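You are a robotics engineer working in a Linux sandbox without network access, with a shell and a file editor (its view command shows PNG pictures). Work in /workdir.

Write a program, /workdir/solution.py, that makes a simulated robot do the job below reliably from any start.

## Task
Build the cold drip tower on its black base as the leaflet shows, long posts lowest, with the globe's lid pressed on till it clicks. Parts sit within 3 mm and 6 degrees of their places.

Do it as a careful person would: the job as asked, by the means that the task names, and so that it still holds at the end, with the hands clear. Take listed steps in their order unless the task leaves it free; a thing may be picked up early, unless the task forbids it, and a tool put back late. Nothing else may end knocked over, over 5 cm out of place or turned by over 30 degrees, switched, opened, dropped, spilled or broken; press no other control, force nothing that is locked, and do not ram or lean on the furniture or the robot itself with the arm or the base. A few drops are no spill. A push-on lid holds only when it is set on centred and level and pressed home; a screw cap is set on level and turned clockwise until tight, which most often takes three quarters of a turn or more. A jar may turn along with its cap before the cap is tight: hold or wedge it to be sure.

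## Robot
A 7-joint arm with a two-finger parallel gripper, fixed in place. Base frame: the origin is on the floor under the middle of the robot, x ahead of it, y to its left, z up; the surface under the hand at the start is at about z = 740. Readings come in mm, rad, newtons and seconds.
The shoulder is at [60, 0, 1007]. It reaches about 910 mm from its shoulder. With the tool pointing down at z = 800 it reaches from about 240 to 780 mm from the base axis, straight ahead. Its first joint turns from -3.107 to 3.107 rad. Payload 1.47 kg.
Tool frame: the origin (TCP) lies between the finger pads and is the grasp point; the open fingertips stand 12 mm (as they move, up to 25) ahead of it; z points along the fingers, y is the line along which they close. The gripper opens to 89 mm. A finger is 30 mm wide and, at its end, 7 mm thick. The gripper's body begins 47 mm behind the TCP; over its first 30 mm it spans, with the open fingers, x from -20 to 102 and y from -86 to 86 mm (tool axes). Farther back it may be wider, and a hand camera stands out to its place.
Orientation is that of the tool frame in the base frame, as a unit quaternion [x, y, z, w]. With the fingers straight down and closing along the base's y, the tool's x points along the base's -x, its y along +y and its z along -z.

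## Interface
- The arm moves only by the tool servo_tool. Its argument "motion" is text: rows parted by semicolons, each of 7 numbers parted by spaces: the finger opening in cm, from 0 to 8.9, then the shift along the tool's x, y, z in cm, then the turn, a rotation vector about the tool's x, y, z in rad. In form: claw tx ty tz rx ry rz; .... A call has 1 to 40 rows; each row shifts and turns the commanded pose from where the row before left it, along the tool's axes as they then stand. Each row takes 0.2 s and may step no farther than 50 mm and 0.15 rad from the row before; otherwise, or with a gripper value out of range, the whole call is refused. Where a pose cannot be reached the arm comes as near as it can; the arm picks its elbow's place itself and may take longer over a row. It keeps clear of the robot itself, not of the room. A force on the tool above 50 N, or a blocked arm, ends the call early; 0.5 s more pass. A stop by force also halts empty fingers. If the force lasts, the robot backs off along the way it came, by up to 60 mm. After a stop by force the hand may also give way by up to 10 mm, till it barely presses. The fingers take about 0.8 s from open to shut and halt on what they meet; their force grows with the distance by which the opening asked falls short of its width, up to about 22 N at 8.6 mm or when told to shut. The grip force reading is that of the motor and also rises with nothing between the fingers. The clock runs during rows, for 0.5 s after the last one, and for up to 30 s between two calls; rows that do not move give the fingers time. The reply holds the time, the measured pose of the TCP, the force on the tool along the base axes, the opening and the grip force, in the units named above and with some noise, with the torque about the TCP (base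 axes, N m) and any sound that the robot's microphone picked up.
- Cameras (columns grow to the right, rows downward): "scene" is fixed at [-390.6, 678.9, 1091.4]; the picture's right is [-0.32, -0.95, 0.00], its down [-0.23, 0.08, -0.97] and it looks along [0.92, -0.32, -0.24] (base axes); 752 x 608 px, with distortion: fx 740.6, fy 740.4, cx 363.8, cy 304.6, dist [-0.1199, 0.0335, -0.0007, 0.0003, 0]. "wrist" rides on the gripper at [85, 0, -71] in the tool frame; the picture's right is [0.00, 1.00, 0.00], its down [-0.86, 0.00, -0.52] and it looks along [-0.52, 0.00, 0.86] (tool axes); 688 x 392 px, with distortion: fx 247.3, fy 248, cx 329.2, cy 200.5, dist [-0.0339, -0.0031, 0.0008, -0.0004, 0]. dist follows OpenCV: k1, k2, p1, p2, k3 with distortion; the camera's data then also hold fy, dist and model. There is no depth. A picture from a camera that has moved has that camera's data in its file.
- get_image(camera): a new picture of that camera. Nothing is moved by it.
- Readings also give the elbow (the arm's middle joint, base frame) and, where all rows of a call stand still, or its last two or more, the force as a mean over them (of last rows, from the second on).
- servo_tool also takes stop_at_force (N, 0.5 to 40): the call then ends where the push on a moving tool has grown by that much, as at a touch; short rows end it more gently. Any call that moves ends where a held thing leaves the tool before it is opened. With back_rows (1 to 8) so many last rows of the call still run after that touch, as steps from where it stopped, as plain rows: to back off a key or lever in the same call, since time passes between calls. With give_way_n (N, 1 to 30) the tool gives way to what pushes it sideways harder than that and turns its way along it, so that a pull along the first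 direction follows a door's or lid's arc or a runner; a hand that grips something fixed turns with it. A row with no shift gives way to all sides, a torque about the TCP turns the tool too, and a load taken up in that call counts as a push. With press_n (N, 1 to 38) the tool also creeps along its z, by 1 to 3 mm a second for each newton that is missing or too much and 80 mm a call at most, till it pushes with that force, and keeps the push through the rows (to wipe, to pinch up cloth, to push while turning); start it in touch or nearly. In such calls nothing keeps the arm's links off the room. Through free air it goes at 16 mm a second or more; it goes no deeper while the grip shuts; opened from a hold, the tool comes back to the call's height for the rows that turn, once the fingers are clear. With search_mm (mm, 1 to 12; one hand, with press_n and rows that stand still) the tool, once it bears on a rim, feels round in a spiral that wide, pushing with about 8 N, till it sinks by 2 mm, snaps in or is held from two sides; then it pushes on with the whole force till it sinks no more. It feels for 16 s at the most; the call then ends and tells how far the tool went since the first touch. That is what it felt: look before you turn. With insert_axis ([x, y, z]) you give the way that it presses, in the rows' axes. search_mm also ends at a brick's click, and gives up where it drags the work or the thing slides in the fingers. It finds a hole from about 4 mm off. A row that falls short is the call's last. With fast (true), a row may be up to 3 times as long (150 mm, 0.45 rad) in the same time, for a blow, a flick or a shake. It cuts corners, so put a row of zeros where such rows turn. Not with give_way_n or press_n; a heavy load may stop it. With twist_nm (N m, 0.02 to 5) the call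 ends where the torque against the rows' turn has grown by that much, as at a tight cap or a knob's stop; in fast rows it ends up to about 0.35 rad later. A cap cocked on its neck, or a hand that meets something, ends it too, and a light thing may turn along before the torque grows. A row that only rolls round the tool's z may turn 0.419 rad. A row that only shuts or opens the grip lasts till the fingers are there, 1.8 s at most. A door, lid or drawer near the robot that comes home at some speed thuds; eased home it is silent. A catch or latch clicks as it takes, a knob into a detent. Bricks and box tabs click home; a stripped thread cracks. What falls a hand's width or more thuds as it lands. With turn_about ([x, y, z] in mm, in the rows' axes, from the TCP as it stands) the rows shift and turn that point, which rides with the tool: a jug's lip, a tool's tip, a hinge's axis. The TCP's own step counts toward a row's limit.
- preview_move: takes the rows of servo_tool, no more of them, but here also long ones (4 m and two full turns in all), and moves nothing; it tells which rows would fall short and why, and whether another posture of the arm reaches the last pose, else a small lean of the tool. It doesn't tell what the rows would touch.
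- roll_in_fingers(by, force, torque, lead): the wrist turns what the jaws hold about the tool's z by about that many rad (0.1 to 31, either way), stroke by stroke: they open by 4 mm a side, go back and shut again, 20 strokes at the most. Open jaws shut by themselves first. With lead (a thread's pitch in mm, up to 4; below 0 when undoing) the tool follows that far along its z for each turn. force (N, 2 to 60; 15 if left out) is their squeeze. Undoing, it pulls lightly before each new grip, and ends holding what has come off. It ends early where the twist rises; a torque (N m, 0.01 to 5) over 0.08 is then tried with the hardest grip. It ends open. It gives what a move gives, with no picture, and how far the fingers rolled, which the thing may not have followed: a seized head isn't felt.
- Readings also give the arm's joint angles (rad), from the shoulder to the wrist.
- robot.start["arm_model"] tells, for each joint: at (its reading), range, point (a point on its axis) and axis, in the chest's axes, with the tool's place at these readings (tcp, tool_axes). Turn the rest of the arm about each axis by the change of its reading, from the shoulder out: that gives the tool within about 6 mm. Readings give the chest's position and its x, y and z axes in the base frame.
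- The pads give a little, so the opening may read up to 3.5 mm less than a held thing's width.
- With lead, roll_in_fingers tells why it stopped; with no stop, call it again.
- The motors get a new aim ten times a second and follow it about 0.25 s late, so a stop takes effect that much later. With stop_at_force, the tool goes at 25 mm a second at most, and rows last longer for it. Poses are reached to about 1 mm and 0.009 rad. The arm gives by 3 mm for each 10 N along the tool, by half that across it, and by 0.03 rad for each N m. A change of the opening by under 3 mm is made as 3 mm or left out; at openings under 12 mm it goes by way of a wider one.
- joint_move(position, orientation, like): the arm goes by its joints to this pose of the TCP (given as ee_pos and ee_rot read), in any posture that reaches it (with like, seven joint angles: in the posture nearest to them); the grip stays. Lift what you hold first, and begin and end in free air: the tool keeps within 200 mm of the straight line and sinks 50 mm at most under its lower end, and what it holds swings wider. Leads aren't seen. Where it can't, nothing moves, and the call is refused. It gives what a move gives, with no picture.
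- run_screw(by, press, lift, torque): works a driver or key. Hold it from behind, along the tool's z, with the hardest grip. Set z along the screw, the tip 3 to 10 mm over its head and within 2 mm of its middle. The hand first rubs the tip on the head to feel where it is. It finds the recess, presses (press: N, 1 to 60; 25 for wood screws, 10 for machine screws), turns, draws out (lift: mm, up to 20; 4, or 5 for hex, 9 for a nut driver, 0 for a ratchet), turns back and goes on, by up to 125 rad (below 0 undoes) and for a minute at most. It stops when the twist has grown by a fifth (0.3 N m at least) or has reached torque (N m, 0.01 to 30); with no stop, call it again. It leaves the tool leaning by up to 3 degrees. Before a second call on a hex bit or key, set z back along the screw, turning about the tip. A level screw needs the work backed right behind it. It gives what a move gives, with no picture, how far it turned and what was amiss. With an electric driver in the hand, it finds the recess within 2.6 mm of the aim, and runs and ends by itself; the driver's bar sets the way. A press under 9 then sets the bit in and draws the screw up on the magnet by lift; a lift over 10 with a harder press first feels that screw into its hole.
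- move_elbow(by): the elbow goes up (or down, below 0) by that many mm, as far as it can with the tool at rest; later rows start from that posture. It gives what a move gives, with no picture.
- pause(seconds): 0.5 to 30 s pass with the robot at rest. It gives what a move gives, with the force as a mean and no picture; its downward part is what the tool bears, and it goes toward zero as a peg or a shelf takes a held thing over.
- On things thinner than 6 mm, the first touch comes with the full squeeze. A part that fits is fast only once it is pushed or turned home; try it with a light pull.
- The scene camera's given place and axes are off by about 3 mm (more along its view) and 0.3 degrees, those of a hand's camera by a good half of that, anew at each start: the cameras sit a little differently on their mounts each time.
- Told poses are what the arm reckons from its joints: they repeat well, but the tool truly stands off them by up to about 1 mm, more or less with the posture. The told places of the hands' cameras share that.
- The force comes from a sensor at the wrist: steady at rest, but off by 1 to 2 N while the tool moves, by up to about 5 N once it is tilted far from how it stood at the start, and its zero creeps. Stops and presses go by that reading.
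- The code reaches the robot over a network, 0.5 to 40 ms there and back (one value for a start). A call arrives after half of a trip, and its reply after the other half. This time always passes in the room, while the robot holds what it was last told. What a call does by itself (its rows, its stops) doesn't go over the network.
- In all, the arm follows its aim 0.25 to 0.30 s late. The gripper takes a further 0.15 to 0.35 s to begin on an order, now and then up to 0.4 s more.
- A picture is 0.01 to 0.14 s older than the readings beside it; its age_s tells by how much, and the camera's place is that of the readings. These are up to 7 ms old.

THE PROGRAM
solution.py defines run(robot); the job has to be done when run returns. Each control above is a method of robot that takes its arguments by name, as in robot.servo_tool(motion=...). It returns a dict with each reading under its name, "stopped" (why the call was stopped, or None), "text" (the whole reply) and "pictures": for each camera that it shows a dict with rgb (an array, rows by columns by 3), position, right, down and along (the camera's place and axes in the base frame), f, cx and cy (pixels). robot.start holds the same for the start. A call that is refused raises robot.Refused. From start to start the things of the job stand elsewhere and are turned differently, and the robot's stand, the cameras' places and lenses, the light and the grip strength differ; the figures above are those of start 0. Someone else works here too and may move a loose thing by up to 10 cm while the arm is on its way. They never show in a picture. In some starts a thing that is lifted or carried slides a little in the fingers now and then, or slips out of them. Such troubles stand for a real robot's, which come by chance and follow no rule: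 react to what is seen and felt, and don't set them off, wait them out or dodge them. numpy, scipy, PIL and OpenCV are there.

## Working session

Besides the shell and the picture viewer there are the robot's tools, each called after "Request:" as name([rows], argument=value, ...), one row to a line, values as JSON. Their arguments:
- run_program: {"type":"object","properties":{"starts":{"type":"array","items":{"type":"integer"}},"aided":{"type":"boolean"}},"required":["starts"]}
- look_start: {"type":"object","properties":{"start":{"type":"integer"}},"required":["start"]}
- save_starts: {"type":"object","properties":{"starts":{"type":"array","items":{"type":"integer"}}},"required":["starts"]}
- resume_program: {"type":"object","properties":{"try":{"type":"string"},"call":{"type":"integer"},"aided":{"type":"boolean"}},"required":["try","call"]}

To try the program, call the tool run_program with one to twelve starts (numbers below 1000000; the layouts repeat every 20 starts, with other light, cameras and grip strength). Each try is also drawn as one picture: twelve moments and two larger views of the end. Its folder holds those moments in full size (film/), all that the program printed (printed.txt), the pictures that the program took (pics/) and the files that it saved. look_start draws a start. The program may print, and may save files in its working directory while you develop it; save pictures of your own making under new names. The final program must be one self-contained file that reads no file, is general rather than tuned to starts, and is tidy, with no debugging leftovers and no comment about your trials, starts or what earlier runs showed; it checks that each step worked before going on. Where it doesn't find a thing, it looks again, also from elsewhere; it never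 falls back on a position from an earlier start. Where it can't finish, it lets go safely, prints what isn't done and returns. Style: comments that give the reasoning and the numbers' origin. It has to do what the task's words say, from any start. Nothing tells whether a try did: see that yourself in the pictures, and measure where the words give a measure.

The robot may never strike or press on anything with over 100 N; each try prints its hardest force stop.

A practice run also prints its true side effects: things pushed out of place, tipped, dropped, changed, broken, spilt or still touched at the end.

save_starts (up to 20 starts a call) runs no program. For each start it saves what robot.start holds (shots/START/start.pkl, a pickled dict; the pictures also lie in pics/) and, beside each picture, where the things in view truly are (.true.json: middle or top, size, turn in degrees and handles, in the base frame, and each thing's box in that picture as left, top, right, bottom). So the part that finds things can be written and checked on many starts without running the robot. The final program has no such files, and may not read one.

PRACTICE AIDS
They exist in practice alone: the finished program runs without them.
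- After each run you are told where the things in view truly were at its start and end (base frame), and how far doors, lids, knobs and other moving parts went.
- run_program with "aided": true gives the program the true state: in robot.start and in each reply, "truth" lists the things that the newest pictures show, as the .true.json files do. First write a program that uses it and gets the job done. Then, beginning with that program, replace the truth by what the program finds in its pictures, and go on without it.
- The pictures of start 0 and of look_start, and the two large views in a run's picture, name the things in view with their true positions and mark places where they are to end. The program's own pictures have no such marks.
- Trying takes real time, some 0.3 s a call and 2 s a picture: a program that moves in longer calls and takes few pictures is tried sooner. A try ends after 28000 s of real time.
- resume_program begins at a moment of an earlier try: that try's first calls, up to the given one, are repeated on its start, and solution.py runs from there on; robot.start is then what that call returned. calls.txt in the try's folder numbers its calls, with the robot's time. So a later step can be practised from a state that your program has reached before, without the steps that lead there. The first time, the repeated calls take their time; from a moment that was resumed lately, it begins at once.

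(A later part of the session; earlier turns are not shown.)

```bash
cd /workdir; cat src/40_plan.py src/45_order.py
```

```text
# ------------------------------------------------------------------------------------------- planning

DOWN = np.diag([1.0, -1.0, -1.0])   # the tool pointing down with its camera on the +x side
CAMERA_PLACE = np.array([85.0, 0.0, -71.0])                                      # in tool axes, from the task
CAMERA_AXES = np.array([[0, 1, 0], [-0.857, 0, -0.515], [-0.515, 0, 0.857]]).T   # right, down, along


def to_polar(tcp, tool):
    """A pose as seen from the shoulder's axis: distance, bearing, height, the tool's lean (about the outward
    and the sideways direction; below 0 about the latter points it outward) and its twist (0: camera outward)."""
    bearing = np.arctan2(tcp[1], tcp[0] - SHOULDER[0])
    local = turn_z(-bearing) @ tool @ DOWN
    lean = turn_between(UP, local[:, 2])
    twist = turn(-lean) @ local
    return np.array([flat_gap(tcp, SHOULDER), bearing, tcp[2], lean[0], lean[1], np.arctan2(twist[1, 0], twist[0, 0])])


def from_polar(polar):
    polar = np.asarray(polar, float)
    tcp = SHOULDER * [1, 1, 0] + polar[..., :1] * level(polar[..., 1]) + polar[..., 2:3] * UP
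    return tcp, turn_z(polar[..., 1]) @ turn(polar[..., 3:6] * [1, 1, 0]) @ turn_z(polar[..., 5]) @ DOWN


def dot(a, b):
    return np.sum(a * b, -1, keepdims=True)


def posture(tcp, tool):
    """How the arm stands at each pose with its elbow up: elbow, wrist, flange, and a strain that is 0 in
    comfort and 1 at a limit. The lengths are those of the arm's model: upper arm 297.7, forearm 351.2 with its
    axis 12.75 degrees off the line to the wrist, then 76 across and 247 along the tool."""
    along = tool[..., 2]
    flange = tcp - 247 * along
    outward = unit(np.cross(along, np.cross(UP, flange - SHOULDER)))
    across = outward
    for _ in range(4):
        wrist = flange - 76 * across
        span = np.linalg.norm(wrist - SHOULDER, axis=-1, keepdims=True)
        line = (wrist - SHOULDER) / span
        above = unit(UP - line * line[..., 2:])
        cosine = np.clip((297.7 ** 2 + span ** 2 - 351.2 ** 2) / (2 * 297.7 * span), -1, 1)
        elbow = SHOULDER + 297.7 * (cosine * line + np.sqrt(1 - cosine ** 2) * above)
        forearm = unit(wrist - elbow)
        forearm = np.cos(0.2225) * forearm + np.sin(0.2225) * np.cross(np.cross(above, line), forearm)
        bend = forearm - along * dot(forearm, along)
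        across = unit(bend + 0.05 * outward)
    roll = np.arctan2(dot(np.cross(across, tool[..., 0]), along), dot(across, tool[..., 0]))
    strains = [ramp(span, 590, 645), ramp(span, 265, 195),                    # stretched out, folded up
               ramp(np.linalg.norm(bend, axis=-1, keepdims=True), 0.45, 0.16),   # the wrist straight, where it flips
               ramp(dot(forearm, along), -0.3, -0.75),                        # the wrist bent back on the forearm
               ramp(dot(across, outward), 0.2, -0.5),                         # the forearm rolled over
               ramp(np.abs(roll), 1.7, 2.65)]                                 # the last joint ends at 3.05
    return elbow, wrist, flange, np.max(strains, 0)[..., 0]


@functools.lru_cache(maxsize=None)
def hand_points(opening):
    """Points on the hand, how far the hand may stand out between them and past its rough model, and the
    numbers of a few of them, one in each 25 mm cube, that serve for a first rough test."""
    blocks = hand_blocks(opening)
    fine = [index < 8 and index % 4 < 2 for index in range(len(blocks))]
    skins = [block_skin(corners, 5 if near else 10) for corners, near in zip(blocks, fine)]
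    points = np.concatenate(skins)
    _, few, cubes = np.unique(points // 25, axis=0, return_index=True, return_inverse=True)
    return points, np.repeat(np.where(fine, 0.0, 2.5), [len(skin) for skin in skins]), few, cubes.ravel()


def room(points, slack, things, bench=True):
    """For each row of points, the least distance to the things and to the bench, less the points' slack."""
    least = (points[..., 2] - BENCH - slack).min(-1) if bench else np.full(points.shape[:-2], 99.0)
    for thing in things:
        least = np.minimum(least, (thing.distance(points) - slack).min(-1))
    return least


def hand_room(tcp, tool, opening, things, bench=True):
    """The same for the hand at each of the poses; it is exact up to 25 mm."""
    points, slack, few, cubes = hand_points(round(2 * opening) / 2)
    least = (tcp[:, 2:] + tool[:, 2] @ points.T - BENCH - slack).min(1) if bench else np.full(len(tcp), 99.0)
    rough = tcp[:, None] + points[few] @ tool.transpose(0, 2, 1)
    for thing in things:
        close = thing.distance(rough) < 60
        poses, near = close.any(1), close.any(0)[cubes]
        if poses.any():
            placed = tcp[poses, None] + points[near] @ tool[poses].transpose(0, 2, 1)
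            least[poses] = np.minimum(least[poses], room(placed, slack[near], [thing], bench=False))
    return least


def arm_room(tcp, tool, things):
    """The same for the forearm and wrist, taken as 110 and 92 mm thick; the elbow strays a little from the top."""
    elbow, wrist, flange, _ = posture(tcp, tool)
    spine = np.concatenate([np.linspace(elbow, wrist, 14, axis=1), np.linspace(wrist, flange, 4, axis=1),
                            np.linspace(flange, tcp - 170 * tool[..., 2], 4, axis=1)], 1)
    return room(spine, np.r_[np.full(14, 55.0), np.full(8, 46.0)], things)


# How each kind is held: the height on it where the pads' middle goes, its width there, how far the fingertips
# reach past that, and how far it is lifted and lowered in a straight line to clear its seat.
HOLDS = {
    'carafe': (65, 43.6, 8, 25), 'long post': (80, 18, 12, 25), 'short post': (56, 18, 12, 25),
    'plate': (6.5, 53.7, 5, 35), 'cylinder': (62, 53.7, 10, 40), 'disc': (31, 11.7, 4.5, 55),
    'spreader': (11.5, 55.8, 4.5, 20), 'globe': (87, 47.3, 8, 35), 'lid': (12.5, 51.7, 5.5, 20), 'rod': (90, 18, 5.5, 92),
}
# How far over its seat a part's foot enters what it goes into, and at what height it bears if it misses.
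SEATS = {
    'carafe': (6, 6), 'long post': (12, 10.5), 'short post': (11, 10.5), 'plate': (23, 23), 'cylinder': (28, 14),
    'disc': (43, 43), 'spreader': (6, 6), 'globe': (21, 11), 'lid': (6, 6), 'rod': (79, 79),
}
BACK_OFF = 55.0   # the hand comes and goes along its own axis over this distance


class Stance:
    """A pose of the hand on a thing, the opening that it comes and goes with, and how awkward that is."""

    def __init__(self, tcp, tool, opening, cost):
        self.tcp, self.tool, self.opening, self.cost = tcp, tool, opening, cost


def grasp_on(thing, pitch, spin=0.0):
    """The hand's pose, in the thing's own axes, that pinches it across its axis, pitched about the line between
    the pads and spun about that axis."""
    height, width, bite, _ = HOLDS[thing.kind]
    tool = turn_z(spin) @ turn([0, -pitch, 0]) @ DOWN
    # A plate is too wide for the hand, so one finger goes into its hole. The flat pad meets the hole's wall
    # with its corners, 17 mm from the middle, and the other pad meets the rim at 71.
    pinch = height * UP + (44 * level(spin + np.pi / 2) if thing.kind == 'plate' else 0)
    # Pitched fingers take the thing nearer their lower corner, which keeps that corner off what lies beneath.
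    tcp = pinch - tool @ [-8 * np.sin(pitch), 0, fingertip(width) - bite]
    if thing.tilt > 1 and width < 20:
        # A slim thing that lies on the bench is taken with the other corner, which stays 2 mm over the bench.
        under = np.sign(tool[0, 2]) * np.array([1.0, 0, 0])
        corners = tcp + np.array([[-15, 0, fingertip(width)], [15, 0, fingertip(width)]]) @ tool.T
        tcp = tcp - under * max((corners @ under).max() - (width / 2 - 2), 0)
    return tcp, tool


def best_stance(thing, grasp, others, placing=False):
    """The best way for the hand to stand on a thing with this grasp, or None. The grasp may be spun freely about
    the thing's axis, but on a plate only by thirds, since its holes have to meet the posts."""
    _, width, _, rise = HOLDS[thing.kind]
    spins = np.radians(np.arange(0, 360, 120 if thing.kind == 'plate' else 10))
    if thing.tilt > 0.1 and thing.kind != 'plate':   # one of the spins has the pads side by side and level
        spins += np.arctan2(thing.axes[2, 1], thing.axes[2, 0])
    spun = thing.axes @ turn_z(spins)
    tcp, tool = thing.foot + spun @ grasp[0], spun @ grasp[1]
    strain = np.max([posture(place, tool)[3] for place in (tcp, tcp - BACK_OFF * tool[..., 2], tcp + rise * UP)], 0)
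    keep = (strain < 1) & (hand_room(tcp, tool, width, []) > (-3 if placing else 0.8))
    if not keep.any():
        return None
    tcp, tool, strain = tcp[keep], tool[keep], strain[keep]
    back, above = tcp - BACK_OFF * tool[..., 2], tcp + rise * UP
    twist = np.array([to_polar(*pose)[5] for pose in zip(tcp, tool)])
    links = np.minimum(arm_room(tcp, tool, others), arm_room(back, tool, others))
    cost = (3 * strain ** 2 + 0.15 * twist ** 2 + 1.5 * np.arccos(np.clip(-tool[:, 2, 2], -1, 1)) ** 2
            + np.where(links > 0, 4 * ramp(links, 30, 0) ** 2, np.inf))
    shut = np.minimum(hand_room(tcp, tool, width, others, bench=False), hand_room(above, tool, width, others))
    # Inside the cylinder the fingers, whose model is a little stout, have room for 2.5 mm a side and no more.
    inside = placing and thing.kind == 'disc' and thing.foot[2] > BENCH + 50
    best = None
    for gap in (2.5,) if inside else (2.5, 6.0) if placing else (4.0, 7.0, 10.0):
        opening = min(width + 2 * gap, 88)
        clear = np.min([shut] + [hand_room(tcp + share * (back - tcp), tool, opening, others, bench=False)
                                 for share in (0, 0.25, 0.5, 1)], 0)
        total = cost + np.where(clear > (-2 if inside else 0.5), 3 * ramp(clear, 8, -2) ** 2, np.inf) + 1.0 / gap
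        i = np.argmin(total)
        if np.isfinite(total[i]) and (best is None or total[i] < best.cost):
            best = Stance(tcp[i], tool[i], opening, total[i])
    return best


def plan_move(thing, goal, others):
    """The stance for picking a thing up that serves best also at its goal, or None."""
    best, least = None, np.inf
    for degrees in sorted(range(-96, 97, 8), key=abs):
        pitch = np.radians(degrees)
        if 2.5 * pitch ** 2 + 1.5 * max(abs(pitch) - thing.tilt, 0) ** 2 > least:   # the leans alone cost this much
            break
        # A plate is best pinched half way between two of its small holes, where the posts' pins come through.
        for off in np.radians(np.arange(-60, 60, 12)) if thing.kind == 'plate' else [0]:
            grasp = grasp_on(thing, pitch, off - np.radians(30) * (thing.kind == 'plate'))
            if hand_room(grasp[0][None], grasp[1][None], HOLDS[thing.kind][1] + 2, [Thing(thing.kind, (0, 0, 0))], False) < -0.3:
                continue
            pick = best_stance(thing, grasp, others)
            place = pick and best_stance(goal, grasp, others, placing=True)
            cost = pick.cost + place.cost + pitch ** 2 + off ** 2 if place else np.inf
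            if cost < least:
                best, least = pick, cost
    if best:
        best.cost = least
    return best


def lying_on(thing, others):
    """Those of the others that lifting the thing would take along."""
    skin = thing.place(thing.shape.skin(6))
    swept = skin + np.arange(5, HOLDS[thing.kind][3], 5)[:, None, None] * UP
    return [other for other in others if other is not thing and other.distance(swept).min() < -3]


def polar_path(corners):
    """Poses along straight lines in polar terms, a row of the servo apart at most."""
    steps = [corners[0][None]]
    for a, b in zip(corners[:-1], corners[1:]):
        change = np.abs(b - a)
        length = np.linalg.norm([change[0], change[2], change[1] * max(a[0], b[0])])
        count = int(max(length / 36, (np.linalg.norm(change[3:5]) + change[5] + change[1]) / 0.13)) + 1
        steps.append(np.linspace(a, b, count + 1)[1:])
    return from_polar(np.concatenate(steps))


def plan_path(start, end, opening, load, things, floor):
    """A path between two polar poses: the lowest one from the floor up that is in reach and leaves 25 mm round the
    hand, the arm and the load (points in tool axes), or near its ends about as much as there is at those ends."""

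    def raised(polar, height, ease):
        """A pose over this one; where that is out of reach it is drawn in, and its lean is eased."""
        polar = polar.copy()
        polar[2] = max(polar[2], height)
        polar[3:5] *= ease
        while polar[0] > 300 and np.linalg.norm(posture(*from_polar(polar))[1] - SHOULDER) > 625:
            polar[0] -= 10
        return polar

    best, least = None, np.inf
    lowest = max(min(start[2], end[2]), floor)
    for height in [lowest, *np.arange(max(start[2], end[2], floor), 1240, 35)]:
        for ease in (1.0, 0.4) if np.abs([start[3:5], end[3:5]]).max() > 0.2 else (1.0,):
            tcp, tool = polar_path([start, raised(start, height, 1), raised(start, height, ease),
                                    raised(end, height, ease), raised(end, height, 1), end])
            clear = np.minimum(hand_room(tcp, tool, opening, things), arm_room(tcp, tool, things))
            if len(load):
                clear = np.minimum(clear, room(tcp[:, None] + load @ tool.transpose(0, 2, 1), 0, things))
            wanted = np.minimum(25, np.min([np.maximum(clear[i], 0) - 1 + 0.2 * np.linalg.norm(tcp - tcp[i], axis=1) for i in (0, -1)], 0))
            strain = posture(tcp, tool)[3]
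            flaw = np.max(wanted - clear, initial=0) + 15 * (strain[1:-1] >= 1).any()
            if flaw + (height - lowest) / 100 < least:
                best, least = (tcp, tool, float(clear[1:-1].min())), flaw + (height - lowest) / 100
            if flaw == 0:
                return best
    return best


def looking_at(point, eye, twist=0.0):
    """The tool's pose with its camera at eye and the point a little above the picture's middle, where the
    fingers do not cover it. The camera is on the hand's outer side, or so much twisted away from there."""
    sight = unit(point - eye)
    right = turn_z(twist) @ unit(np.cross(eye - SHOULDER, UP))
    right = unit(right - sight * (right @ sight))
    along = turn(-0.25 * right) @ sight
    tool = Rotation.from_matrix(np.c_[right, np.cross(along, right), along] @ CAMERA_AXES.T).as_matrix()
    return eye - tool @ CAMERA_PLACE, tool


def viewpoints(point, distance, count, opening, things):
    """Poses of the hand that show a point from so many different sides."""
    bearing = np.arctan2(point[1], point[0] - SHOULDER[0])
    sights = unit(np.array([np.tan(slant) * level(bearing + side) + UP for slant in (0.3, 0.6, 0.85)
                            for side in np.radians(np.arange(0, 360, 30))]))
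    sights, eyes = np.tile(sights, (3, 1)), np.concatenate([point + scale * distance * sights for scale in (1, 1.25, 1.6)])
    tcp, tool = (np.array(column) for column in zip(*[looking_at(point, eye) for eye in eyes]))
    clear = np.minimum(hand_room(tcp, tool, opening, things), arm_room(tcp, tool, things))
    covered = np.array([hidden(point[None], eye, [thing for thing in things if thing.distance(point) > 10])[0] for eye in eyes])
    strain = posture(tcp, tool)[3]
    # The fingertips stay above the height of the loose parts, as one of those may not be where it was seen.
    usable = (strain < 0.9) & (clear > 25) & (tcp[:, 2] > BENCH + 145)
    worth = np.where(usable, -0.3 * strain - 0.5 * covered - 0.4 * np.linalg.norm(eyes - point, axis=1) / distance, -np.inf)
    chosen = []
    while len(chosen) < count and np.isfinite(worth).any():
        apart = np.min([np.linalg.norm(sights - sights[i], axis=1) for i in chosen], 0) if chosen else 1 - sights[:, 2]
        chosen.append(np.argmax(worth + np.minimum(apart, 0.9)))
        worth[chosen[-1]] = -np.inf
    return [(tcp[i], tool[i]) for i in chosen]


# ------------------------------------------------------------------------------------ the order of work

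# The leaflet's steps: the kind of part, the step whose part gives its place, and its foot's height over that one's.
STEPS = ([('base', None, 0), ('carafe', 0, 16)] + [('long post', 0, 16)] * 3
         + [('plate', 0, 112), ('cylinder', 5, -16), ('disc', 6, 31), ('spreader', 6, 68)] + [('short post', 5, 12)] * 3
         + [('plate', 5, 82), ('globe', 12, -9), ('lid', 13, 90), ('rod', 14, -61)])
AWKWARD = 5.0   # a move's cost at which it comes near the arm's limits or within a few mm of other things


def goal_on(tower):
    """Where the next part belongs, going by the tower as it stands."""
    kind, step, height = STEPS[len(tower)]
    foot = tower[step].foot + height * UP
    if kind.endswith('post'):
        foot += tower[step].axes @ POST_PLACES[sum(thing.kind == kind for thing in tower)]
    return Thing(kind, foot, turn_z(tower[step].yaw))


def without(things, *gone):
    return [thing for thing in things if thing not in gone]


def cost_of(stance):
    return stance.cost if stance else np.inf


class Scene:
    """What is known to stand where, and what to move next."""

    def __init__(self):
        self.furniture, self.loose, self.tower = [], [], []
        self.bare = np.zeros((0, 4))   # points of the bench, each with the radius of bare wood round it
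        self.set_aside = []            # the kinds that have been set aside, once for each time
        self.foreseen = False          # whether all steps to come have been thought through for these places

    def things(self, *but):
        return without(self.furniture + self.loose + self.tower, *but)

    def next_move(self):
        """The part to move next, the stance to take it in and its place aside, or None if it goes on the tower.
        A part that is in the way, or that the growing tower would put out of reach, is set aside in good time."""
        tower, loose, due = list(self.tower), list(self.loose), None
        while len(tower) < len(STEPS) and not (due and self.foreseen):
            goal = goal_on(tower)
            # The near posts stand in the way of the far ones; the far plate is best taken while the tower is low.
            parts = sorted((thing for thing in loose if thing.kind == goal.kind),
                           key=lambda thing: flat_gap(thing.foot, SHOULDER), reverse=goal.kind == 'plate')
            thing, stance = parts[0] if parts else None, None
            for part in parts:
                others = without(self.furniture + loose + tower, part)
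                trial = None if lying_on(part, loose) else plan_move(part, goal, others)
                if cost_of(trial) < cost_of(stance):
                    thing, stance = part, trial
                if cost_of(stance) < AWKWARD:
                    break
            if thing and cost_of(stance) > AWKWARD:
                remedy = self.remedy(thing, goal, cost_of(stance), loose, tower)
                if remedy:
                    return remedy
            if not due and not stance:
                raise Trouble(f'there is no way to take the {goal.kind}')
            due = due or (thing, stance, None)
            loose = without(loose, thing)
            tower.append(goal)
        self.foreseen = True
        return due

    def remedy(self, thing, goal, cost, loose, tower):
        """A move aside that makes this thing's move to its goal clearly easier, or None."""
        for rider in lying_on(thing, loose):
            return self.move_aside(rider, AWKWARD)
        near = [other for other in without(loose, thing) if flat_gap(other.middle, thing.middle) < other.span + 110]
        for other in sorted(near, key=lambda other: flat_gap(other.middle, thing.middle))[:2]:
            others = without(self.furniture + loose + tower, thing, other)
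            if cost_of(plan_move(thing, goal, others)) < min(cost - 1.5, AWKWARD):
                move = self.move_aside(other, AWKWARD)
                if move:
                    return move
        return self.move_aside(thing, min(cost - 1.5, AWKWARD + 3))

    def move_aside(self, thing, bound):
        """The easiest move of a part to a place from which its move to the tower costs less than the bound."""
        if self.set_aside.count(thing.kind) >= 3 or lying_on(thing, self.loose):
            return None
        others, best, least = self.things(thing), None, np.inf
        for place, later in self.places_aside(thing):
            useful = later < bound and flat_gap(place.foot, thing.foot) > 30
            stance = plan_move(thing, place, others) if useful else None
            if cost_of(stance) + later < least:
                best, least = (thing, stance, place), stance.cost + later
        return best

    def places_aside(self, thing):
        """Places where a part can wait, each with the cost of taking it from there to the tower, the least first."""
        others = self.things(thing)
        if thing.kind in ('globe', 'cylinder'):   # they hardly stand on their spouts, which is what the rack is for
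            feet = [rack.place(hole) - SEATS[thing.kind][0] * UP for rack in others if rack.kind == 'rack' for hole in RACK_HOLES]
            feet = [foot for foot in feet if all(flat_gap(foot, other.middle) > 45 for other in without(self.loose, thing))]
        else:
            feet = self.bare_spots(thing.shape, others) if thing.kind != 'rod' else []   # it does not stand at all
        tower = list(self.tower)
        while thing.kind in [kind for kind, _, _ in STEPS[len(tower) + 1:]]:
            tower.append(goal_on(tower))
        done = [kind for kind, _, _ in STEPS[:len(tower)]]
        then = self.furniture + tower + [other for other in without(self.loose, thing) if other.kind not in done]
        places = [Thing(thing.kind, foot, turn_z(thing.yaw + spin)) for foot in feet
                  for spin in ((0, 0.7, 1.4) if thing.kind == 'plate' else (0,))]
        return sorted(((place, cost_of(plan_move(place, goal_on(tower), then))) for place in places), key=lambda pair: pair[1])

    def bare_spots(self, shape, others, most=5):
        """Separate spots of bare bench for this shape, with room for the hand and in easy reach."""
        radius = shape.radius
        spots = self.bare[self.bare[:, 3] > radius + 15, :3]
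        clear = room(spots[:, None] + shape.skin(max(radius / 2, 15)), 0, others, bench=False)
        from_tower = np.linalg.norm(spots - self.tower[0].foot, axis=1) - radius
        reach = np.linalg.norm((spots - SHOULDER)[:, :2], axis=1)
        worth = np.minimum(clear, 55) - np.abs(from_tower - 220) / 3 - np.abs(reach - 470) / 3
        worth[(clear < 25) | (from_tower < 120)] = -np.inf
        chosen = []
        while len(chosen) < most and np.isfinite(worth).any():
            chosen.append(spots[np.argmax(worth)])
            worth[np.linalg.norm(spots - chosen[-1], axis=1) < 70] = -np.inf
        return chosen
```

```bash
cd /workdir; cat src/50_arm.py; sed -n 1,260p src/60_job.py
```

```text
# -------------------------------------------------------------------------------------------- the arm

class Arm:
    """Moves the hand by poses in the base frame, and takes the pictures."""

    def __init__(self, robot):
        self.robot = robot
        self.read(robot.start)
        self.aim = (self.tcp, self.tool)   # the pose that the robot holds as commanded
        self.opening = min(self.reply['width'], 89.0)
        self.camera = Camera()
        self.clicks = 0                    # how many the microphone has picked up

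    def read(self, reply):
        self.reply = reply
        self.tcp = np.array(reply['ee_pos'], float)
        self.tool = Rotation.from_quat(reply['ee_rot']).as_matrix()
        self.width = float(reply['width'])

    def polar(self):
        """The commanded pose in polar terms. The twist is counted the way round that the last joint took."""
        polar = to_polar(*self.aim)
        roll = self.reply['joint angles'][6]
        polar[5] = wrap(polar[5] + roll) - roll
        return polar

    def servo(self, poses, rest=0, **options):
        """Runs through the poses, one row each, and rests for some rows. Gives the reason if it was stopped."""
        poses = list(poses)
        poses += [poses[-1] if poses else self.aim] * rest
        for first in range(0, len(poses), 40):
            rows = []
            for tcp, tool in poses[first:first + 40]:
                shift = (tcp - self.aim[0]) @ self.aim[1]
                spin = Rotation.from_matrix(self.aim[1].T @ tool).as_rotvec()
                rows.append(' '.join('%.5f' % value for value in (self.opening / 10, *shift / 10, *spin)))
                self.aim = (tcp, tool)
            try:
                self.read(self.robot.servo_tool(motion='; '.join(rows), **options))
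            except self.robot.Refused as refusal:
                self.aim = (self.tcp, self.tool)
                return str(refusal)
            self.clicks += any(sound in str(self.reply.get('heard')) for sound in ('snap', 'click'))
            if self.reply['stopped'] or np.linalg.norm(self.tcp - self.aim[0]) > 8:
                self.aim = (self.tcp, self.tool)
                return self.reply['stopped'] or 'the arm fell short'
        # Rows are relative, so the commanded pose is only reckoned. The joints move in steps of about 1 mm at
        # the tool; taking over half of what is read keeps the reckoning true without chasing those steps.
        if rest:
            lag = Rotation.from_matrix(self.aim[1].T @ self.tool).as_rotvec()
            self.aim = ((self.aim[0] + self.tcp) / 2, self.aim[1] @ turn(lag / 2))
        return None

    def line(self, tcp, tool=None, step=30.0, rest=1, **options):
        """A straight move in steps of so many mm."""
        start, axes = self.aim
        spin = Rotation.from_matrix(axes.T @ (axes if tool is None else tool)).as_rotvec()
        count = int(max(np.linalg.norm(tcp - start) / step, np.linalg.norm(spin) / 0.13)) + 1
        return self.servo([(start + share * (tcp - start), axes @ turn(share * spin)) for share in np.arange(1, count + 1) / count],
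                          rest, **options)

    def trim(self, tcp, tool, within=0.45):
        """Steps on until the pose that is read, not only the commanded one, is the wanted one."""
        for _ in range(3):
            spin = Rotation.from_matrix(tool @ self.tool.T).as_rotvec()
            if np.linalg.norm((tcp - self.tcp) * [1, 1, 0.3]) < within and np.linalg.norm(spin) < 0.006:
                return
            self.line(self.aim[0] + tcp - self.tcp, turn(spin) @ self.aim[1])

    def grip(self, opening):
        self.opening = float(np.clip(opening, 0, 89))
        self.servo([], rest=2)

    def view(self):
        picture = self.robot.get_image(camera='wrist')['pictures']['wrist']
        return View(picture, self.camera, (self.tcp, self.tool, self.width))


# -------------------------------------------------------------------------------------------- the job

# Where a part is tried next when it bears on a rim, along the hand's x and y. The seats leave 1.3 to 2 mm of
# play, which these rings cover. The pads fix a part along y but not along x, so the hops along x come first.
HOPS = np.concatenate([np.zeros((1, 3)), 1.7 * level(np.radians([0, 180, 60, 240, 120, 300])),
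                       3.3 * level(np.radians([0, 180, 30, 210, 330, 150, 60, 240, 300, 120, 90, 270]))])
SEEN, SURE = 0.22, 0.42   # a part scores 0.35 to 0.8 where it is, and under 0.15 where there is nothing


class Job(Scene):
    def __init__(self, robot):
        super().__init__()
        self.arm = Arm(robot)
        self.held = None       # the thing in the hand
        self.grasp = None      # the hand's pose in that thing's axes
        self.leaned = False    # whether it was taken leaning or lying, so that its weight may swing it
        self.misses = 0        # how often it has failed to go in with this grasp
        self.setbacks = 0      # since the tower last grew
        self.lost_at = None    # where a part was last known to be before it went missing
        self.dropped = False   # whether parts may lie in ways in which they were not laid out
        self.searches = 0
        self.clicked = False

    # ---- moving about

    def note_grasp(self):
        self.grasp = (self.arm.tcp - self.held.foot) @ self.held.axes, self.held.axes.T @ self.arm.tool

    def expect(self, stopped, doing):
        """Checks that a move ran to its end and that the hand still has what it had."""
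        arm, thing = self.arm, self.held
        if thing:
            thing.axes = arm.tool @ self.grasp[1].T
            thing.foot = arm.tcp - thing.axes @ self.grasp[0]
            if arm.width < 4:   # the thinnest thing that the fingers can be left with is a post's 8 mm pin
                self.held, self.lost_at, self.dropped = None, np.r_[thing.foot[:2], BENCH + 20], True
                raise Trouble(f'the {thing.kind} slipped out of the fingers while {doing}')
        if stopped:
            raise Trouble(f'while {doing}: {stopped}')

    def travel(self, tcp, tool, opening=None):
        """Goes round all that is known. The empty hand also stays over the height of the loose parts, since
        someone may have moved one of them."""
        arm = self.arm
        load = (self.held.shape.skin(8) - self.grasp[0]) @ self.grasp[1] if self.held else []
        if opening is not None and abs(opening - arm.opening) > 2:
            arm.opening = opening
        places, tools, clear = plan_path(arm.polar(), to_polar(tcp, tool), max(arm.width, arm.opening), load,
                                         self.things(), 0 if self.held else BENCH + 135)
        self.log('path', clear=clear, quiet=clear > 8)
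        self.expect(arm.servo(zip(places[1:], tools[1:]), rest=2), 'on the way')

    def look_round(self, point, distance, count):
        views = []
        for pose in viewpoints(point, distance, count, 89, self.things()):
            self.travel(*pose, opening=89)
            views.append(self.arm.view())
        return views

    def look_from(self, bearing, stops):
        """Pictures of the bench from high up, at stops given as distance, degrees off the bearing and lean."""
        height = max([1080] + [thing.foot[2] + thing.shape.height + 60 for thing in self.tower])
        views = []
        for distance, side, lean in stops:
            self.travel(*from_polar([distance, bearing + np.radians(side), height, 0, lean, 0]), opening=89)
            views.append(self.arm.view())
        return views

    def sweep(self, bearing):
        """A near and a far row of pictures that span the arm's share of the bench."""
        return self.look_from(bearing, [(350, side, -0.3) for side in (-30, 0, 30)]
                              + [(570, side, -0.5) for side in (38, 19, 0, -19, -36)])

    # ---- finding the parts

    def find_base(self):
        """The base's bearing from the shoulder."""
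        bearing, views = self.arm.polar()[1], []
        grid = bench_map(SHOULDER, 760)
        for sides in ((20, 0, -20), (-50, 50)):
            views += self.look_from(bearing, [(420, side, -0.45) for side in sides])
            found = find_parts(['base'], views, grid, find_bench(views, grid), [])
            if found and (found[0].score > SURE or len(views) > 3):
                return to_polar(found[0].foot, DOWN)[1]
        raise Trouble('the base is not to be seen')

    def survey(self):
        """Finds the bench and all that stands on it, and measures how the wrist camera sits."""
        arm = self.arm
        self.expect(arm.line(np.r_[arm.tcp[:2], max(arm.tcp[2], 1050)]), 'rising')
        self.bearing = self.find_base()
        views = self.sweep(self.bearing)
        arm.camera.wood = np.median([view.wood for view in views], 0)
        self.grid = bench_map(SHOULDER + 480 * level(self.bearing), 680)
        self.bench = find_bench(views, self.grid)
        self.furniture = find_leaflets(views, self.grid, self.bench)
        for leaflet in self.furniture:   # its pictures of the parts are not parts
            under = (self.grid - leaflet.foot) @ turn_z(leaflet.yaw)
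            self.bench &= (np.abs(under[..., 0]) > 230) | (under[..., 1] < 0)
        wood = self.bench & (round_mean(vote(views, 'wood', self.grid), 8) > 0.6)
        self.bare = np.dstack([self.grid, CELL * ndimage.distance_transform_edt(wood)])[::4, ::4].reshape(-1, 4)
        racks = find_rack(views, self.grid, self.bench)
        self.furniture += racks
        flats = find_parts(['base', 'plate', 'plate'], views, self.grid, self.bench, self.furniture)
        if not flats or flats[0].kind != 'base':
            raise Trouble('the base is not to be seen')

        # The camera's error on its mount turns with the hand while the base stays put, so views of the base
        # with the hand twisted three ways tell the two apart.
        over = to_polar(flats[0].foot + 200 * UP, DOWN)
        twisted = []
        for twist in (1.9, 0, -1.9):
            self.travel(*from_polar([min(over[0], 620), over[1], over[2], 0, 0, twist]))
            twisted.append(arm.view())
        fit([(thing, freedom(3, 0, 0, 0.05)) for thing in flats], views + twisted, flats, (5, 3, 3), freedom(1.2, 2.5, 0.003, 0.003))
        for rack in racks:
            fit([(rack, freedom(3, 0, 0, 0.03))], views + twisted, flats)
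        self.tower, self.loose = flats[:1], flats[1:]
        self.take_stock(views, self.grid, self.bench)
        for thing in [thing for thing in self.loose if thing.score < SURE or thing.tilt > 0.1]:
            if thing in self.loose:
                self.look_again(thing.middle, thing)

    def missing(self):
        kinds = [kind for kind, _, _ in STEPS]
        for thing in self.tower + self.loose + [self.held] * bool(self.held):
            kinds.remove(thing.kind)
        return kinds

    def take_stock(self, views, grid, allowed):
        """Looks in these views for all parts whose place is not known."""
        for thing in find_parts(self.missing(), views, grid, allowed, self.things(), self.dropped):
            thing.views, self.foreseen = views, False
            self.loose.append(thing)
            self.log('found', thing, score=thing.score, view=views[-1])
            if thing.kind in ('rod', 'long post', 'short post') and thing.tilt < 0.1 and thing.foot[2] > BENCH + 3:
                stand = Thing(thing.kind.split()[-1] + ' stand', np.r_[thing.foot[:2], BENCH])
                self.furniture = [other for other in self.furniture
                                  if other.kind != stand.kind or flat_gap(other.foot, stand.foot) > 20] + [stand]

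    def gone(self, views):
        """The loose things that these views show not to be where they were."""
        things = []
        for thing in self.loose:
            marks = thing.place(thing.shape.skin(12))
            marks = marks[(marks - thing.foot) @ thing.axis >= thing.shape.bare]
            clear = [view for view in views if np.linalg.norm(view.pose()[0] - thing.middle) < 420
                     and (view.shows(marks) & ~hidden(marks, view.pose()[0], self.things(thing))).mean() > 0.75]
            if clear and likeness(thing, clear, self.things()) < 0.12:
                things.append(thing)
        return things

    def look_again(self, point, doubtful=None):
        """Takes stock anew round a point, out to twice as far as someone may have moved a thing."""
        views = self.look_round(point, 260, 4)
        self.loose = without(self.loose, doubtful, *self.gone(views))
        grid = bench_map(point, 200)
        cells = np.rint((grid - self.grid[0, 0])[..., :2] / CELL).astype(int).clip(0, len(self.grid) - 1)
        self.take_stock(views, grid, self.bench[cells[..., 0], cells[..., 1]])

    def search(self):
        """Looks for missing parts: where one was lost, under glass that leans on something, then all over."""
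        if self.lost_at is not None:
            point, self.lost_at = self.lost_at, None
            self.look_again(point)
            if self.dropped and len(self.tower) > 1:
                self.check_tower()
            return
        for thing in self.loose:
            move = 0.1 < thing.tilt < 0.8 and thing.shape.stuff == 'glass' and self.move_aside(thing, AWKWARD)
            if move:
                self.lost_at = thing.middle
                return self.carry_out(*move)
        self.searches += 1
        views = self.sweep(self.bearing + 0.16 * (-1) ** self.searches)
        self.loose = without(self.loose, *self.gone(views))
        self.take_stock(views, self.grid, self.bench)

    # ---- picking up

    def pick(self, thing, stance):
        arm = self.arm
        _, width, _, rise = HOLDS[thing.kind]
        grasp = (stance.tcp - thing.foot) @ thing.axes, thing.axes.T @ stance.tool
        back = -BACK_OFF * stance.tool[:, 2]
        self.travel(stance.tcp + back, stance.tool, stance.opening)

        # A last look measures the thing from close by, and shows if someone has moved it or a neighbour.
        view = arm.view()
        if thing.tilt > 0.1:
            fit([(thing, freedom(1, 1, 0.02, 0.02))], thing.views + [view], self.things(), (3, 3))
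        else:
            fit([(thing, freedom(2, 0, 0, 0.02 * (thing.kind == 'plate')))], [view], self.things(), (5, 3))
        there = presence(thing, [view], self.things())
        self.log('seen', thing, there=there, view=view)
        # One picture can mislead, so it is not asked again and again; the hand will feel the truth.
        moved = [thing] * bool(there < SEEN and self.setbacks < 4)
        moved += [other for other in without(self.gone([view]), thing) if flat_gap(other.foot, thing.foot) < 250 and not self.setbacks]
        if moved:
            self.look_again(moved[0].middle, moved[0])
            raise Trouble(f'the {moved[0].kind} was not where it had been seen')

        tcp, tool = thing.place(grasp[0]), thing.axes @ grasp[1]
        self.expect(arm.line(tcp + 0.8 * back, tool, rest=0), 'reaching for it')
        stopped = arm.line(tcp, tool, step=8, stop_at_force=6)
        if not stopped:
            arm.trim(tcp, tool, within=0.9)
            arm.grip(0)
        if stopped or abs(arm.width - width + 1) > 3:   # the pads give by up to 3.5 mm
            felt = 'the hand met something' if stopped else f'the fingers shut to {arm.width:.0f} mm'
            self.let_go(stance.opening)
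            self.look_again(thing.middle, thing)
            raise Trouble(f'{felt} at the {thing.kind}')

        # The pads have brought the thing to the middle between them, and its axis into their plane.
        across = arm.tool[:, 1]
        thing.foot += across * ((arm.tcp - thing.place(grasp[0])) @ across)
        if thing.kind != 'plate':
            thing.axes = turn(turn_between(thing.axis, unit(thing.axis - across * (thing.axis @ across)))) @ thing.axes
            thing.foot -= across * ((thing.foot - arm.tcp) @ across)
        self.loose.remove(thing)
        self.held, self.misses, self.leaned, low = thing, 0, thing.tilt > 0.1, arm.aim[0]
        self.note_grasp()
        self.log('gripped', thing)
        self.expect(arm.line(low + rise * UP, step=10), 'lifting it')
        slid = self.check_hold(arm.view())
        if slid > 6:   # what is left of the grip cannot be trusted, so it goes back where it was
            arm.line(low, step=2, stop_at_force=3)
            self.expect(None, 'setting it back')
            self.let_go(stance.opening)
            self.look_again(thing.middle)
            raise Trouble(f'the {thing.kind} slid {slid:.0f} mm in the fingers')

    def let_go(self, opening):
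        self.arm.grip(opening)
        self.held = None
        self.expect(self.arm.line(self.arm.aim[0] - BACK_OFF * self.arm.tool[:, 2], step=12), 'backing off')

    def check_hold(self, view):
        """Sees how far the held thing has slid down between the pads, and takes that over. The picture tells
        a swing to about a degree only, so it is asked for that only if there is reason to expect one."""
        arm, thing = self.arm, self.held
        across = arm.tool[:, 1]
        down = unit(across * across[2] - UP)
        pinch = thing.foot + thing.axis * HOLDS[thing.kind][0]

        def moved(slide, swing):
            spin = turn(swing * across)
            return Thing(thing.kind, pinch + spin @ (thing.foot - pinch) + slide * down, spin @ thing.axes)

        def worth(slide, swing):   # of two poses that look alike, the one nearer the reckoned one wins
            return (presence(moved(slide, swing), [view], self.things()) + 0.03) * (1 - 0.006 * abs(slide) - 0.15 * abs(swing))

        slides = np.arange(-10, 46 if thing.kind.endswith('post') else 25, 2.0)
        swings = np.radians(np.arange(-60, 61, 3)) if self.misses or self.leaned else []
        slide, swing = max([(slide, 0.0) for slide in slides] + [(0.0, swing) for swing in swings], key=lambda pose: worth(*pose))
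        trial = moved(slide * (abs(slide) > 2), swing)
        if len(swings):
            motions = [np.r_[1.5 * down, 0, 0, 0], np.r_[np.cross(across, down), 0, 0, 0],
                       0.04 * np.r_[np.cross(across, trial.middle - pinch), across]]
```

```bash
cd /workdir; sed -n 261,500p src/60_job.py; cat dev/debug.py; cat dev/mk.sh
```

```text
            fit([(trial, np.array(motions).T)], [view], self.things(), (4, 3))
        if thing.kind == 'plate':
            fit([(trial, freedom(yaw=0.02))], [view], self.things(), (4, 3))
        self.log('hold', thing, slide=slide, swing=np.degrees(swing), there=worth(slide, swing), view=view, trial=trial)
        thing.foot, thing.axes = trial.foot, trial.axes
        self.note_grasp()
        return slide

    # ---- setting down

    def measure_tower(self, views, parts):
        """Shifts the whole tower by what the views show of the topmost base or plate among these parts of it."""
        disc = [thing for thing in parts if thing.kind in ('base', 'plate')][-1]
        trial, others = disc.copy(), self.things(disc) + [self.held] * bool(self.held)
        support = fit([(trial, freedom(2, 0, 0, 0.01))], views, others, (5, 3))[0]
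        self.log('tower', disc, support=support, moved=trial.foot - disc.foot, view=views[-1], trial=trial)
        if support < 0.25:   # the base is a loose thing too, which someone may have moved
            grid = bench_map(disc.foot, 140)
            found = find_parts(['base'], views, grid, np.ones(grid.shape[:2], bool), self.loose) if disc.kind == 'base' else []
            if not found or found[0].score < SURE:
                return
            trial = Thing('base', found[0].foot, turn_z(disc.yaw + wrap(found[0].yaw - disc.yaw, 2 * np.pi / 3)))
        spin, pivot = trial.axes @ disc.axes.T, disc.foot
        for thing in self.tower:
            thing.foot, thing.axes = trial.foot + spin @ (thing.foot - pivot), spin @ thing.axes
        if flat_gap(trial.foot, pivot) > 10:
            raise Trouble('the base has been moved')

    def lower(self, tcp, tool, start, force=3.0):
        """Lowers the held thing by touch from so high over a pose, and gives the height at which it bears.
        The arm stops 0.3 s late and the pads slide at about 10 N, so it goes slowly where a touch is likely."""
        arm = self.arm
        if start is not None:
            if arm.aim[0][2] < tcp[2] + start - 1:
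                self.expect(arm.line(np.r_[arm.aim[0][:2], tcp[2] + start], step=5, rest=0), 'raising it')
            self.expect(arm.line(tcp + start * UP, tool, step=5), 'lining it up')
            arm.trim(tcp + start * UP, tool)
        heights = [arm.aim[0][2] - tcp[2]]
        while heights[-1] > -7:
            heights.append(heights[-1] - (4 if 10 < heights[-1] < heights[0] - 10 else 1.5))
        stopped = arm.servo([(np.r_[arm.aim[0][:2], tcp[2] + height], arm.aim[1]) for height in heights[1:]], 1, stop_at_force=force)
        self.expect(None, 'setting it down')
        self.log('touch', self.held, left=arm.tcp - tcp)
        if not stopped:
            self.expect(arm.line(tcp + heights[0] * UP, step=5), 'raising it')
            raise Trouble(f'there was nothing under the {self.held.kind} where it was to stand')
        return arm.tcp[2] - tcp[2]

    def seat(self, tcp, tool, entry, rim):
        """Feels the held thing into its seat. Where it bears on the rim it hops to the next spot, since dragging
        would swing it in the fingers. It is in when it gets clearly lower than the rim. As it may have slid
        unseen, it is also in at a spot that lets it lower than another by about the rim's height."""
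        hops = HOPS @ turn_z(np.arctan2(tool[1, 1], tool[0, 1]) + np.pi / 2).T
        highs, start = [], entry + 5
        for hop in hops:
            highs.append(self.lower(tcp + hop, tool, start))
            start = highs[-1] + (rim + 2 if rim < 16 else 3)   # clear of a low rim even if it is in already
            if min(highs) < rim - 3 or np.ptp(highs) > max(rim - 3, 4.5):
                best = np.argmin(highs)
                high = highs[-1] if highs[-1] < highs[best] + 1.5 else self.lower(tcp + hops[best], tool, highs[-1] + 3)
                if high > 2.5:   # in, but rubbing
                    high = self.lower(tcp, tool, None, force=6)
                if high < 12:
                    return
                break
        self.expect(self.arm.line(np.r_[self.arm.aim[0][:2], tcp[2] + max(highs) + entry + 8], step=5), 'lifting it off')
        raise Trouble(f'the {self.held.kind} did not go into its place')

    def put(self, place):
        """Sets the held thing down at a place aside, or without one on the tower, and checks that it stays."""
        arm, thing = self.arm, self.held
        goal = place or goal_on(self.tower)
        stance = best_stance(goal, self.grasp, self.things(), placing=True)
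        if stance is None:
            raise Trouble(f'there is no room for the hand to set the {thing.kind} down')
        self.travel(stance.tcp + (HOLDS[thing.kind][3] + 8) * UP, stance.tool)
        view = arm.view()
        view.centre_on_fingers(arm.tcp, arm.tool, arm.width)
        self.check_hold(view)
        if not place:
            self.measure_tower([view], self.tower)
            goal = goal_on(self.tower)

        # The pose nearest to the planned one that has the thing upright, and a plate's holes over the posts.
        axes = stance.tool @ self.grasp[1].T
        axes = turn(turn_between(axes[:, 2], UP)) @ axes
        if thing.kind == 'plate':
            axes = turn_z(wrap(goal.yaw - np.arctan2(axes[1, 0], axes[0, 0]), 2 * np.pi / 3)) @ axes
        entry, rim = SEATS[thing.kind] if goal.foot[2] > BENCH + 1 else (3, 11)
        self.seat(goal.foot + axes @ self.grasp[0], axes @ self.grasp[1], entry, rim)
        self.let_go(stance.opening)

        thing.foot, thing.axes = goal.foot, axes
        if place:
            self.set_aside.append(thing.kind)
            self.loose.append(thing)
            self.foreseen = False
        else:
            self.tower.append(thing)
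            self.check_top()

    def check_top(self):
        """Checks by sight that the newest part is in its seat, and measures how it sits in the seat's play."""
        thing, view = self.tower[-1], self.arm.view()
        trial = thing.copy()
        fit([(trial, freedom(0.5 if thing.shape.stuff == 'glass' else 1, 0, 0, 0.01 * (thing.kind == 'plate')))],
            [view], self.things(thing), (4, 3))
        there = presence(trial, [view], self.things(thing))
        self.log('placed', thing, there=there, view=view, trial=trial)
        if there > (0.33 if thing.shape.stuff in ('glass', 'steel') else 0.45):
            thing.foot, thing.axes = trial.foot, trial.axes
        else:
            self.check_tower()

    def check_tower(self):
        """Looks at the tower from three sides. A newest part that is not in its seat counts as loose again."""
        top = self.tower[-1]
        views = self.look_round(top.middle, 230, 3)
        self.measure_tower(views, self.tower[:-1])
        trial = top.copy()
        fit([(trial, freedom(3, 5, 0.1))], views, self.things(top))
        seated, astray = (presence(thing, views, self.things(top)) for thing in (top, trial))
        self.log('checked', top, seated=seated, astray=astray, view=views[-1], trial=trial)
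        off = np.linalg.norm(trial.middle - top.middle) > 4 or trial.tilt > 0.12
        if seated > SEEN and not (off and astray > 1.3 * seated):
            return
        self.tower.pop()
        self.dropped = True
        if astray > SEEN:
            trial.views = views
            self.loose.append(trial)
        else:
            self.lost_at = np.r_[top.foot[:2], BENCH + 20]
        raise Trouble(f'the {top.kind} is not in its seat')

    def press_lid(self):
        """Presses the lid home with the shut fingertips; the pads alone would slide on it."""
        arm, lid = self.arm, self.tower[-1]
        top = lid.foot + lid.shape.height * UP
        spot = to_polar(top, DOWN)
        for lean in np.radians([0, 8, 16, 24, 32]):
            tool = from_polar([*spot[:3], 0, -lean, 0])[1]
            tcp = top - tool @ [-15 * (lean > 0), 0, fingertip(0)]   # a leaning finger touches with its corner
            if posture(tcp + 25 * UP, tool)[3] < 0.7:
                break
        self.travel(tcp + 25 * UP, tool)
        arm.grip(0)
        for force in (16, 24, 32):   # push fits take up to 30 N
            arm.line(tcp + 5 * UP, tool, step=10)
            arm.line(tcp - 14 * UP, tool, step=2, stop_at_force=force)
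            self.log('press', lid, left=arm.tcp - tcp)
            arm.line(tcp + 25 * UP, tool, step=10)
            if arm.clicks:
                lid.foot[2] -= 1
                self.clicked = True
                return
        self.check_tower()
        raise Trouble('the lid did not click')

    # ---- the whole

    def carry_out(self, thing, stance, place):
        self.log('plan', thing, cost=stance.cost, polar=to_polar(stance.tcp, stance.tool), opening=stance.opening, aside=place and place.foot)
        self.pick(thing, stance)
        self.arm.clicks = 0
        self.put(place)

    def put_aside(self):
        """Frees the hand by standing what it holds at the best place that this grasp allows."""
        for place, _ in self.places_aside(self.held):
            if best_stance(place, self.grasp, self.things(), placing=True):
                return self.put(place)
        raise Trouble(f'there is no place to set the {self.held.kind} aside')

    def work_on(self):
        """Does the next piece of the job, from whatever state the last one has left."""
        due = STEPS[len(self.tower)][0]
        if self.held:
            # After two misses a fresh grasp is more promising than a third try, unless that has failed too.
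            self.misses += 1
            return self.put(None) if self.held.kind == due and self.misses % 2 else self.put_aside()
        if self.tower[-1].kind == 'lid' and not self.clicked:
            return self.press_lid()
        known = any(thing.kind == due for thing in self.loose)
        if self.missing() and (self.lost_at is not None or self.searches < (2 if known else 6)):
            return self.search()
        if not known:
            raise Trouble(f'no {due} is to be seen')
        return self.carry_out(*self.next_move())

    def build(self):
        highest = 0
        while len(self.tower) < len(STEPS) and self.setbacks < 9:
            try:
                if self.tower:
                    self.work_on()
                else:
                    self.survey()
                if len(self.tower) > highest:
                    highest, self.setbacks = len(self.tower), 0
            except Trouble as trouble:
                print('Setback:', trouble)
                self.setbacks += 1

    def finish(self):
        """Leaves the hand empty and well over everything."""
        arm = self.arm
        if self.held:
            try:
                self.put_aside()
            except Trouble:
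                if self.held:   # whatever lies under it takes it, so that it does not fall
                    arm.line(np.r_[arm.aim[0][:2], BENCH], step=4, stop_at_force=4)
                    self.let_go(min(arm.width + 12, 89))
        self.travel(*from_polar([340, arm.polar()[1], 1170, 0, -0.3, 0]))

    def log(self, *args, **kwargs):
        pass


def run(robot):
    job = Job(robot)
    job.build()
    try:
        job.finish()
    except Trouble as trouble:
        print('The hand could not be drawn back:', trouble)
    left = [kind for kind, _, _ in STEPS[max(len(job.tower), 1):]]
    if left:
        print('Not done. Not on the tower:', ', '.join(left) + ('.' if job.clicked else '. The lid has not clicked.'))
    else:
        print('The tower is built.')


# ======== development wrapper
import pickle as _pk, time as _time
np.set_printoptions(precision=1, suppress=True, linewidth=200)
_N={'tower base':'base','small carafe':'carafe','long post':'long post','short post':'short post','tower plate':'plate','grounds cylinder':'cylinder','filter disc':'disc','drip spreader':'spreader','water globe':'globe','globe lid':'lid','drip valve rod':'rod'}
class _Spy:
    def __init__(s,r): s.r=r; s.start=r.start; s.Refused=r.Refused; s.n=0; s.truth=[]; s.pic=0
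    def __getattr__(s,name):
        def call(**k):
            out=getattr(s.r,name)(**k); s.n+=1
            _CALLS.append((s.n,name,{a:(b if a!='motion' else b.count(';')+1) for a,b in k.items()},{a:b for a,b in out.items() if a not in('pictures','truth','text')}))
            if name=='get_image':
                s.pic=s.n
                pic=dict(out['pictures'][k['camera']]); pic['jpg']=cv2.imencode('.jpg',pic.pop('rgb')[:,:,::-1].copy(),[cv2.IMWRITE_JPEG_QUALITY,95,cv2.IMWRITE_JPEG_SAMPLING_FACTOR,cv2.IMWRITE_JPEG_SAMPLING_FACTOR_444])[1]
                pic['camera']=k['camera']; pic['hand']=(out.get('ee_pos'),out.get('ee_rot'),out.get('width')); pic['truth']=out.get('truth'); _PICS[s.n]=pic
                if 'truth' in out: t=out['truth']; s.truth=t['things'] if isinstance(t,dict) else t
            else:
                if out.get('heard'): _w('    HEARD %d %s'%(s.n,out['heard']))
                if out.get('stopped') and 'as much as was asked' not in out['stopped']: _w('    STOP %d %s'%(s.n,out['stopped'][:150]))
            return out
        return call
_L=[]; _REC=[]; _PICS={}; _CALLS=[]
def _w(t): _L.append(t); open('log.txt','a').write(t+'\n')
def _err(job,thing):
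    c=[t for t in job.arm.robot.truth if _N.get(t['name'])==thing.kind]
    if not c: return ''
    mid=thing.middle+(6*UP if thing.kind=='base' else 0)
    t=min(c,key=lambda t:np.linalg.norm(mid-t['centre']))
    y=' yaw %.1f'%np.degrees(wrap(thing.yaw-np.radians(t['yaw']+90),np.radians(120))) if thing.kind in('base','plate') else ''
    return ' ERR%s tilt %.0f/%d%s'%(mid-t['centre'],np.degrees(thing.tilt),t['tilt'],y)
def _log(job,tag,thing=None,view=None,trial=None,quiet=False,**k):
    if quiet: return
    if tag=='found': k['at']=thing.middle
    if tag=='plan': k['cam']=job.arm.camera.offset[:3]; k['t']=job.arm.reply['clock']; k['cpu']=_time.process_time()
    txt=' '.join('%s %s'%(a,('%.2f'%b if isinstance(b,float) else b)) for a,b in k.items())
    if view is not None: txt+=_err(job,thing)+(' TRIAL'+_err(job,trial) if trial else '')
    if tag in('touch','search','press','gripped'): txt+=' F%s w%.1f'%(np.array(job.arm.reply['wrist_force']),job.arm.width)
    _w('%s%d %s %s %s'%('' if tag=='plan' else '  ',job.arm.robot.n,tag,thing.kind if thing else '',txt))
    if view is not None:
        dump=lambda t:(t.kind,t.foot.copy(),t.axes.copy())
        _REC.append(dict(tag=tag,pic=job.arm.robot.pic,thing=dump(thing),things=[dump(t) for t in job.things()],held=job.held and dump(job.held),hand=(job.arm.tcp,job.arm.tool,job.arm.width),offset=job.arm.camera.offset,wood=job.arm.camera.wood,truth=job.arm.robot.truth))
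Job.log=_log
_run=run; _print=print
def print(*a):
    _w('!! '+' '.join(map(str,a))); _print(*a)
def run(robot):
    t0=_time.time()
    try: _run(_Spy(robot))
    finally: _pk.dump((_REC,_PICS,_CALLS),open('rec.pkl','wb')); _w('real time %.0f cpu %.0f'%(_time.time()-t0,_time.process_time()))
#!/bin/sh
cd /workdir; cat src/[0-9]*.py > dev/sol.py; cat dev/sol.py dev/debug.py > solution.py; python3 -c "import ast;ast.parse(open('solution.py').read())"
```

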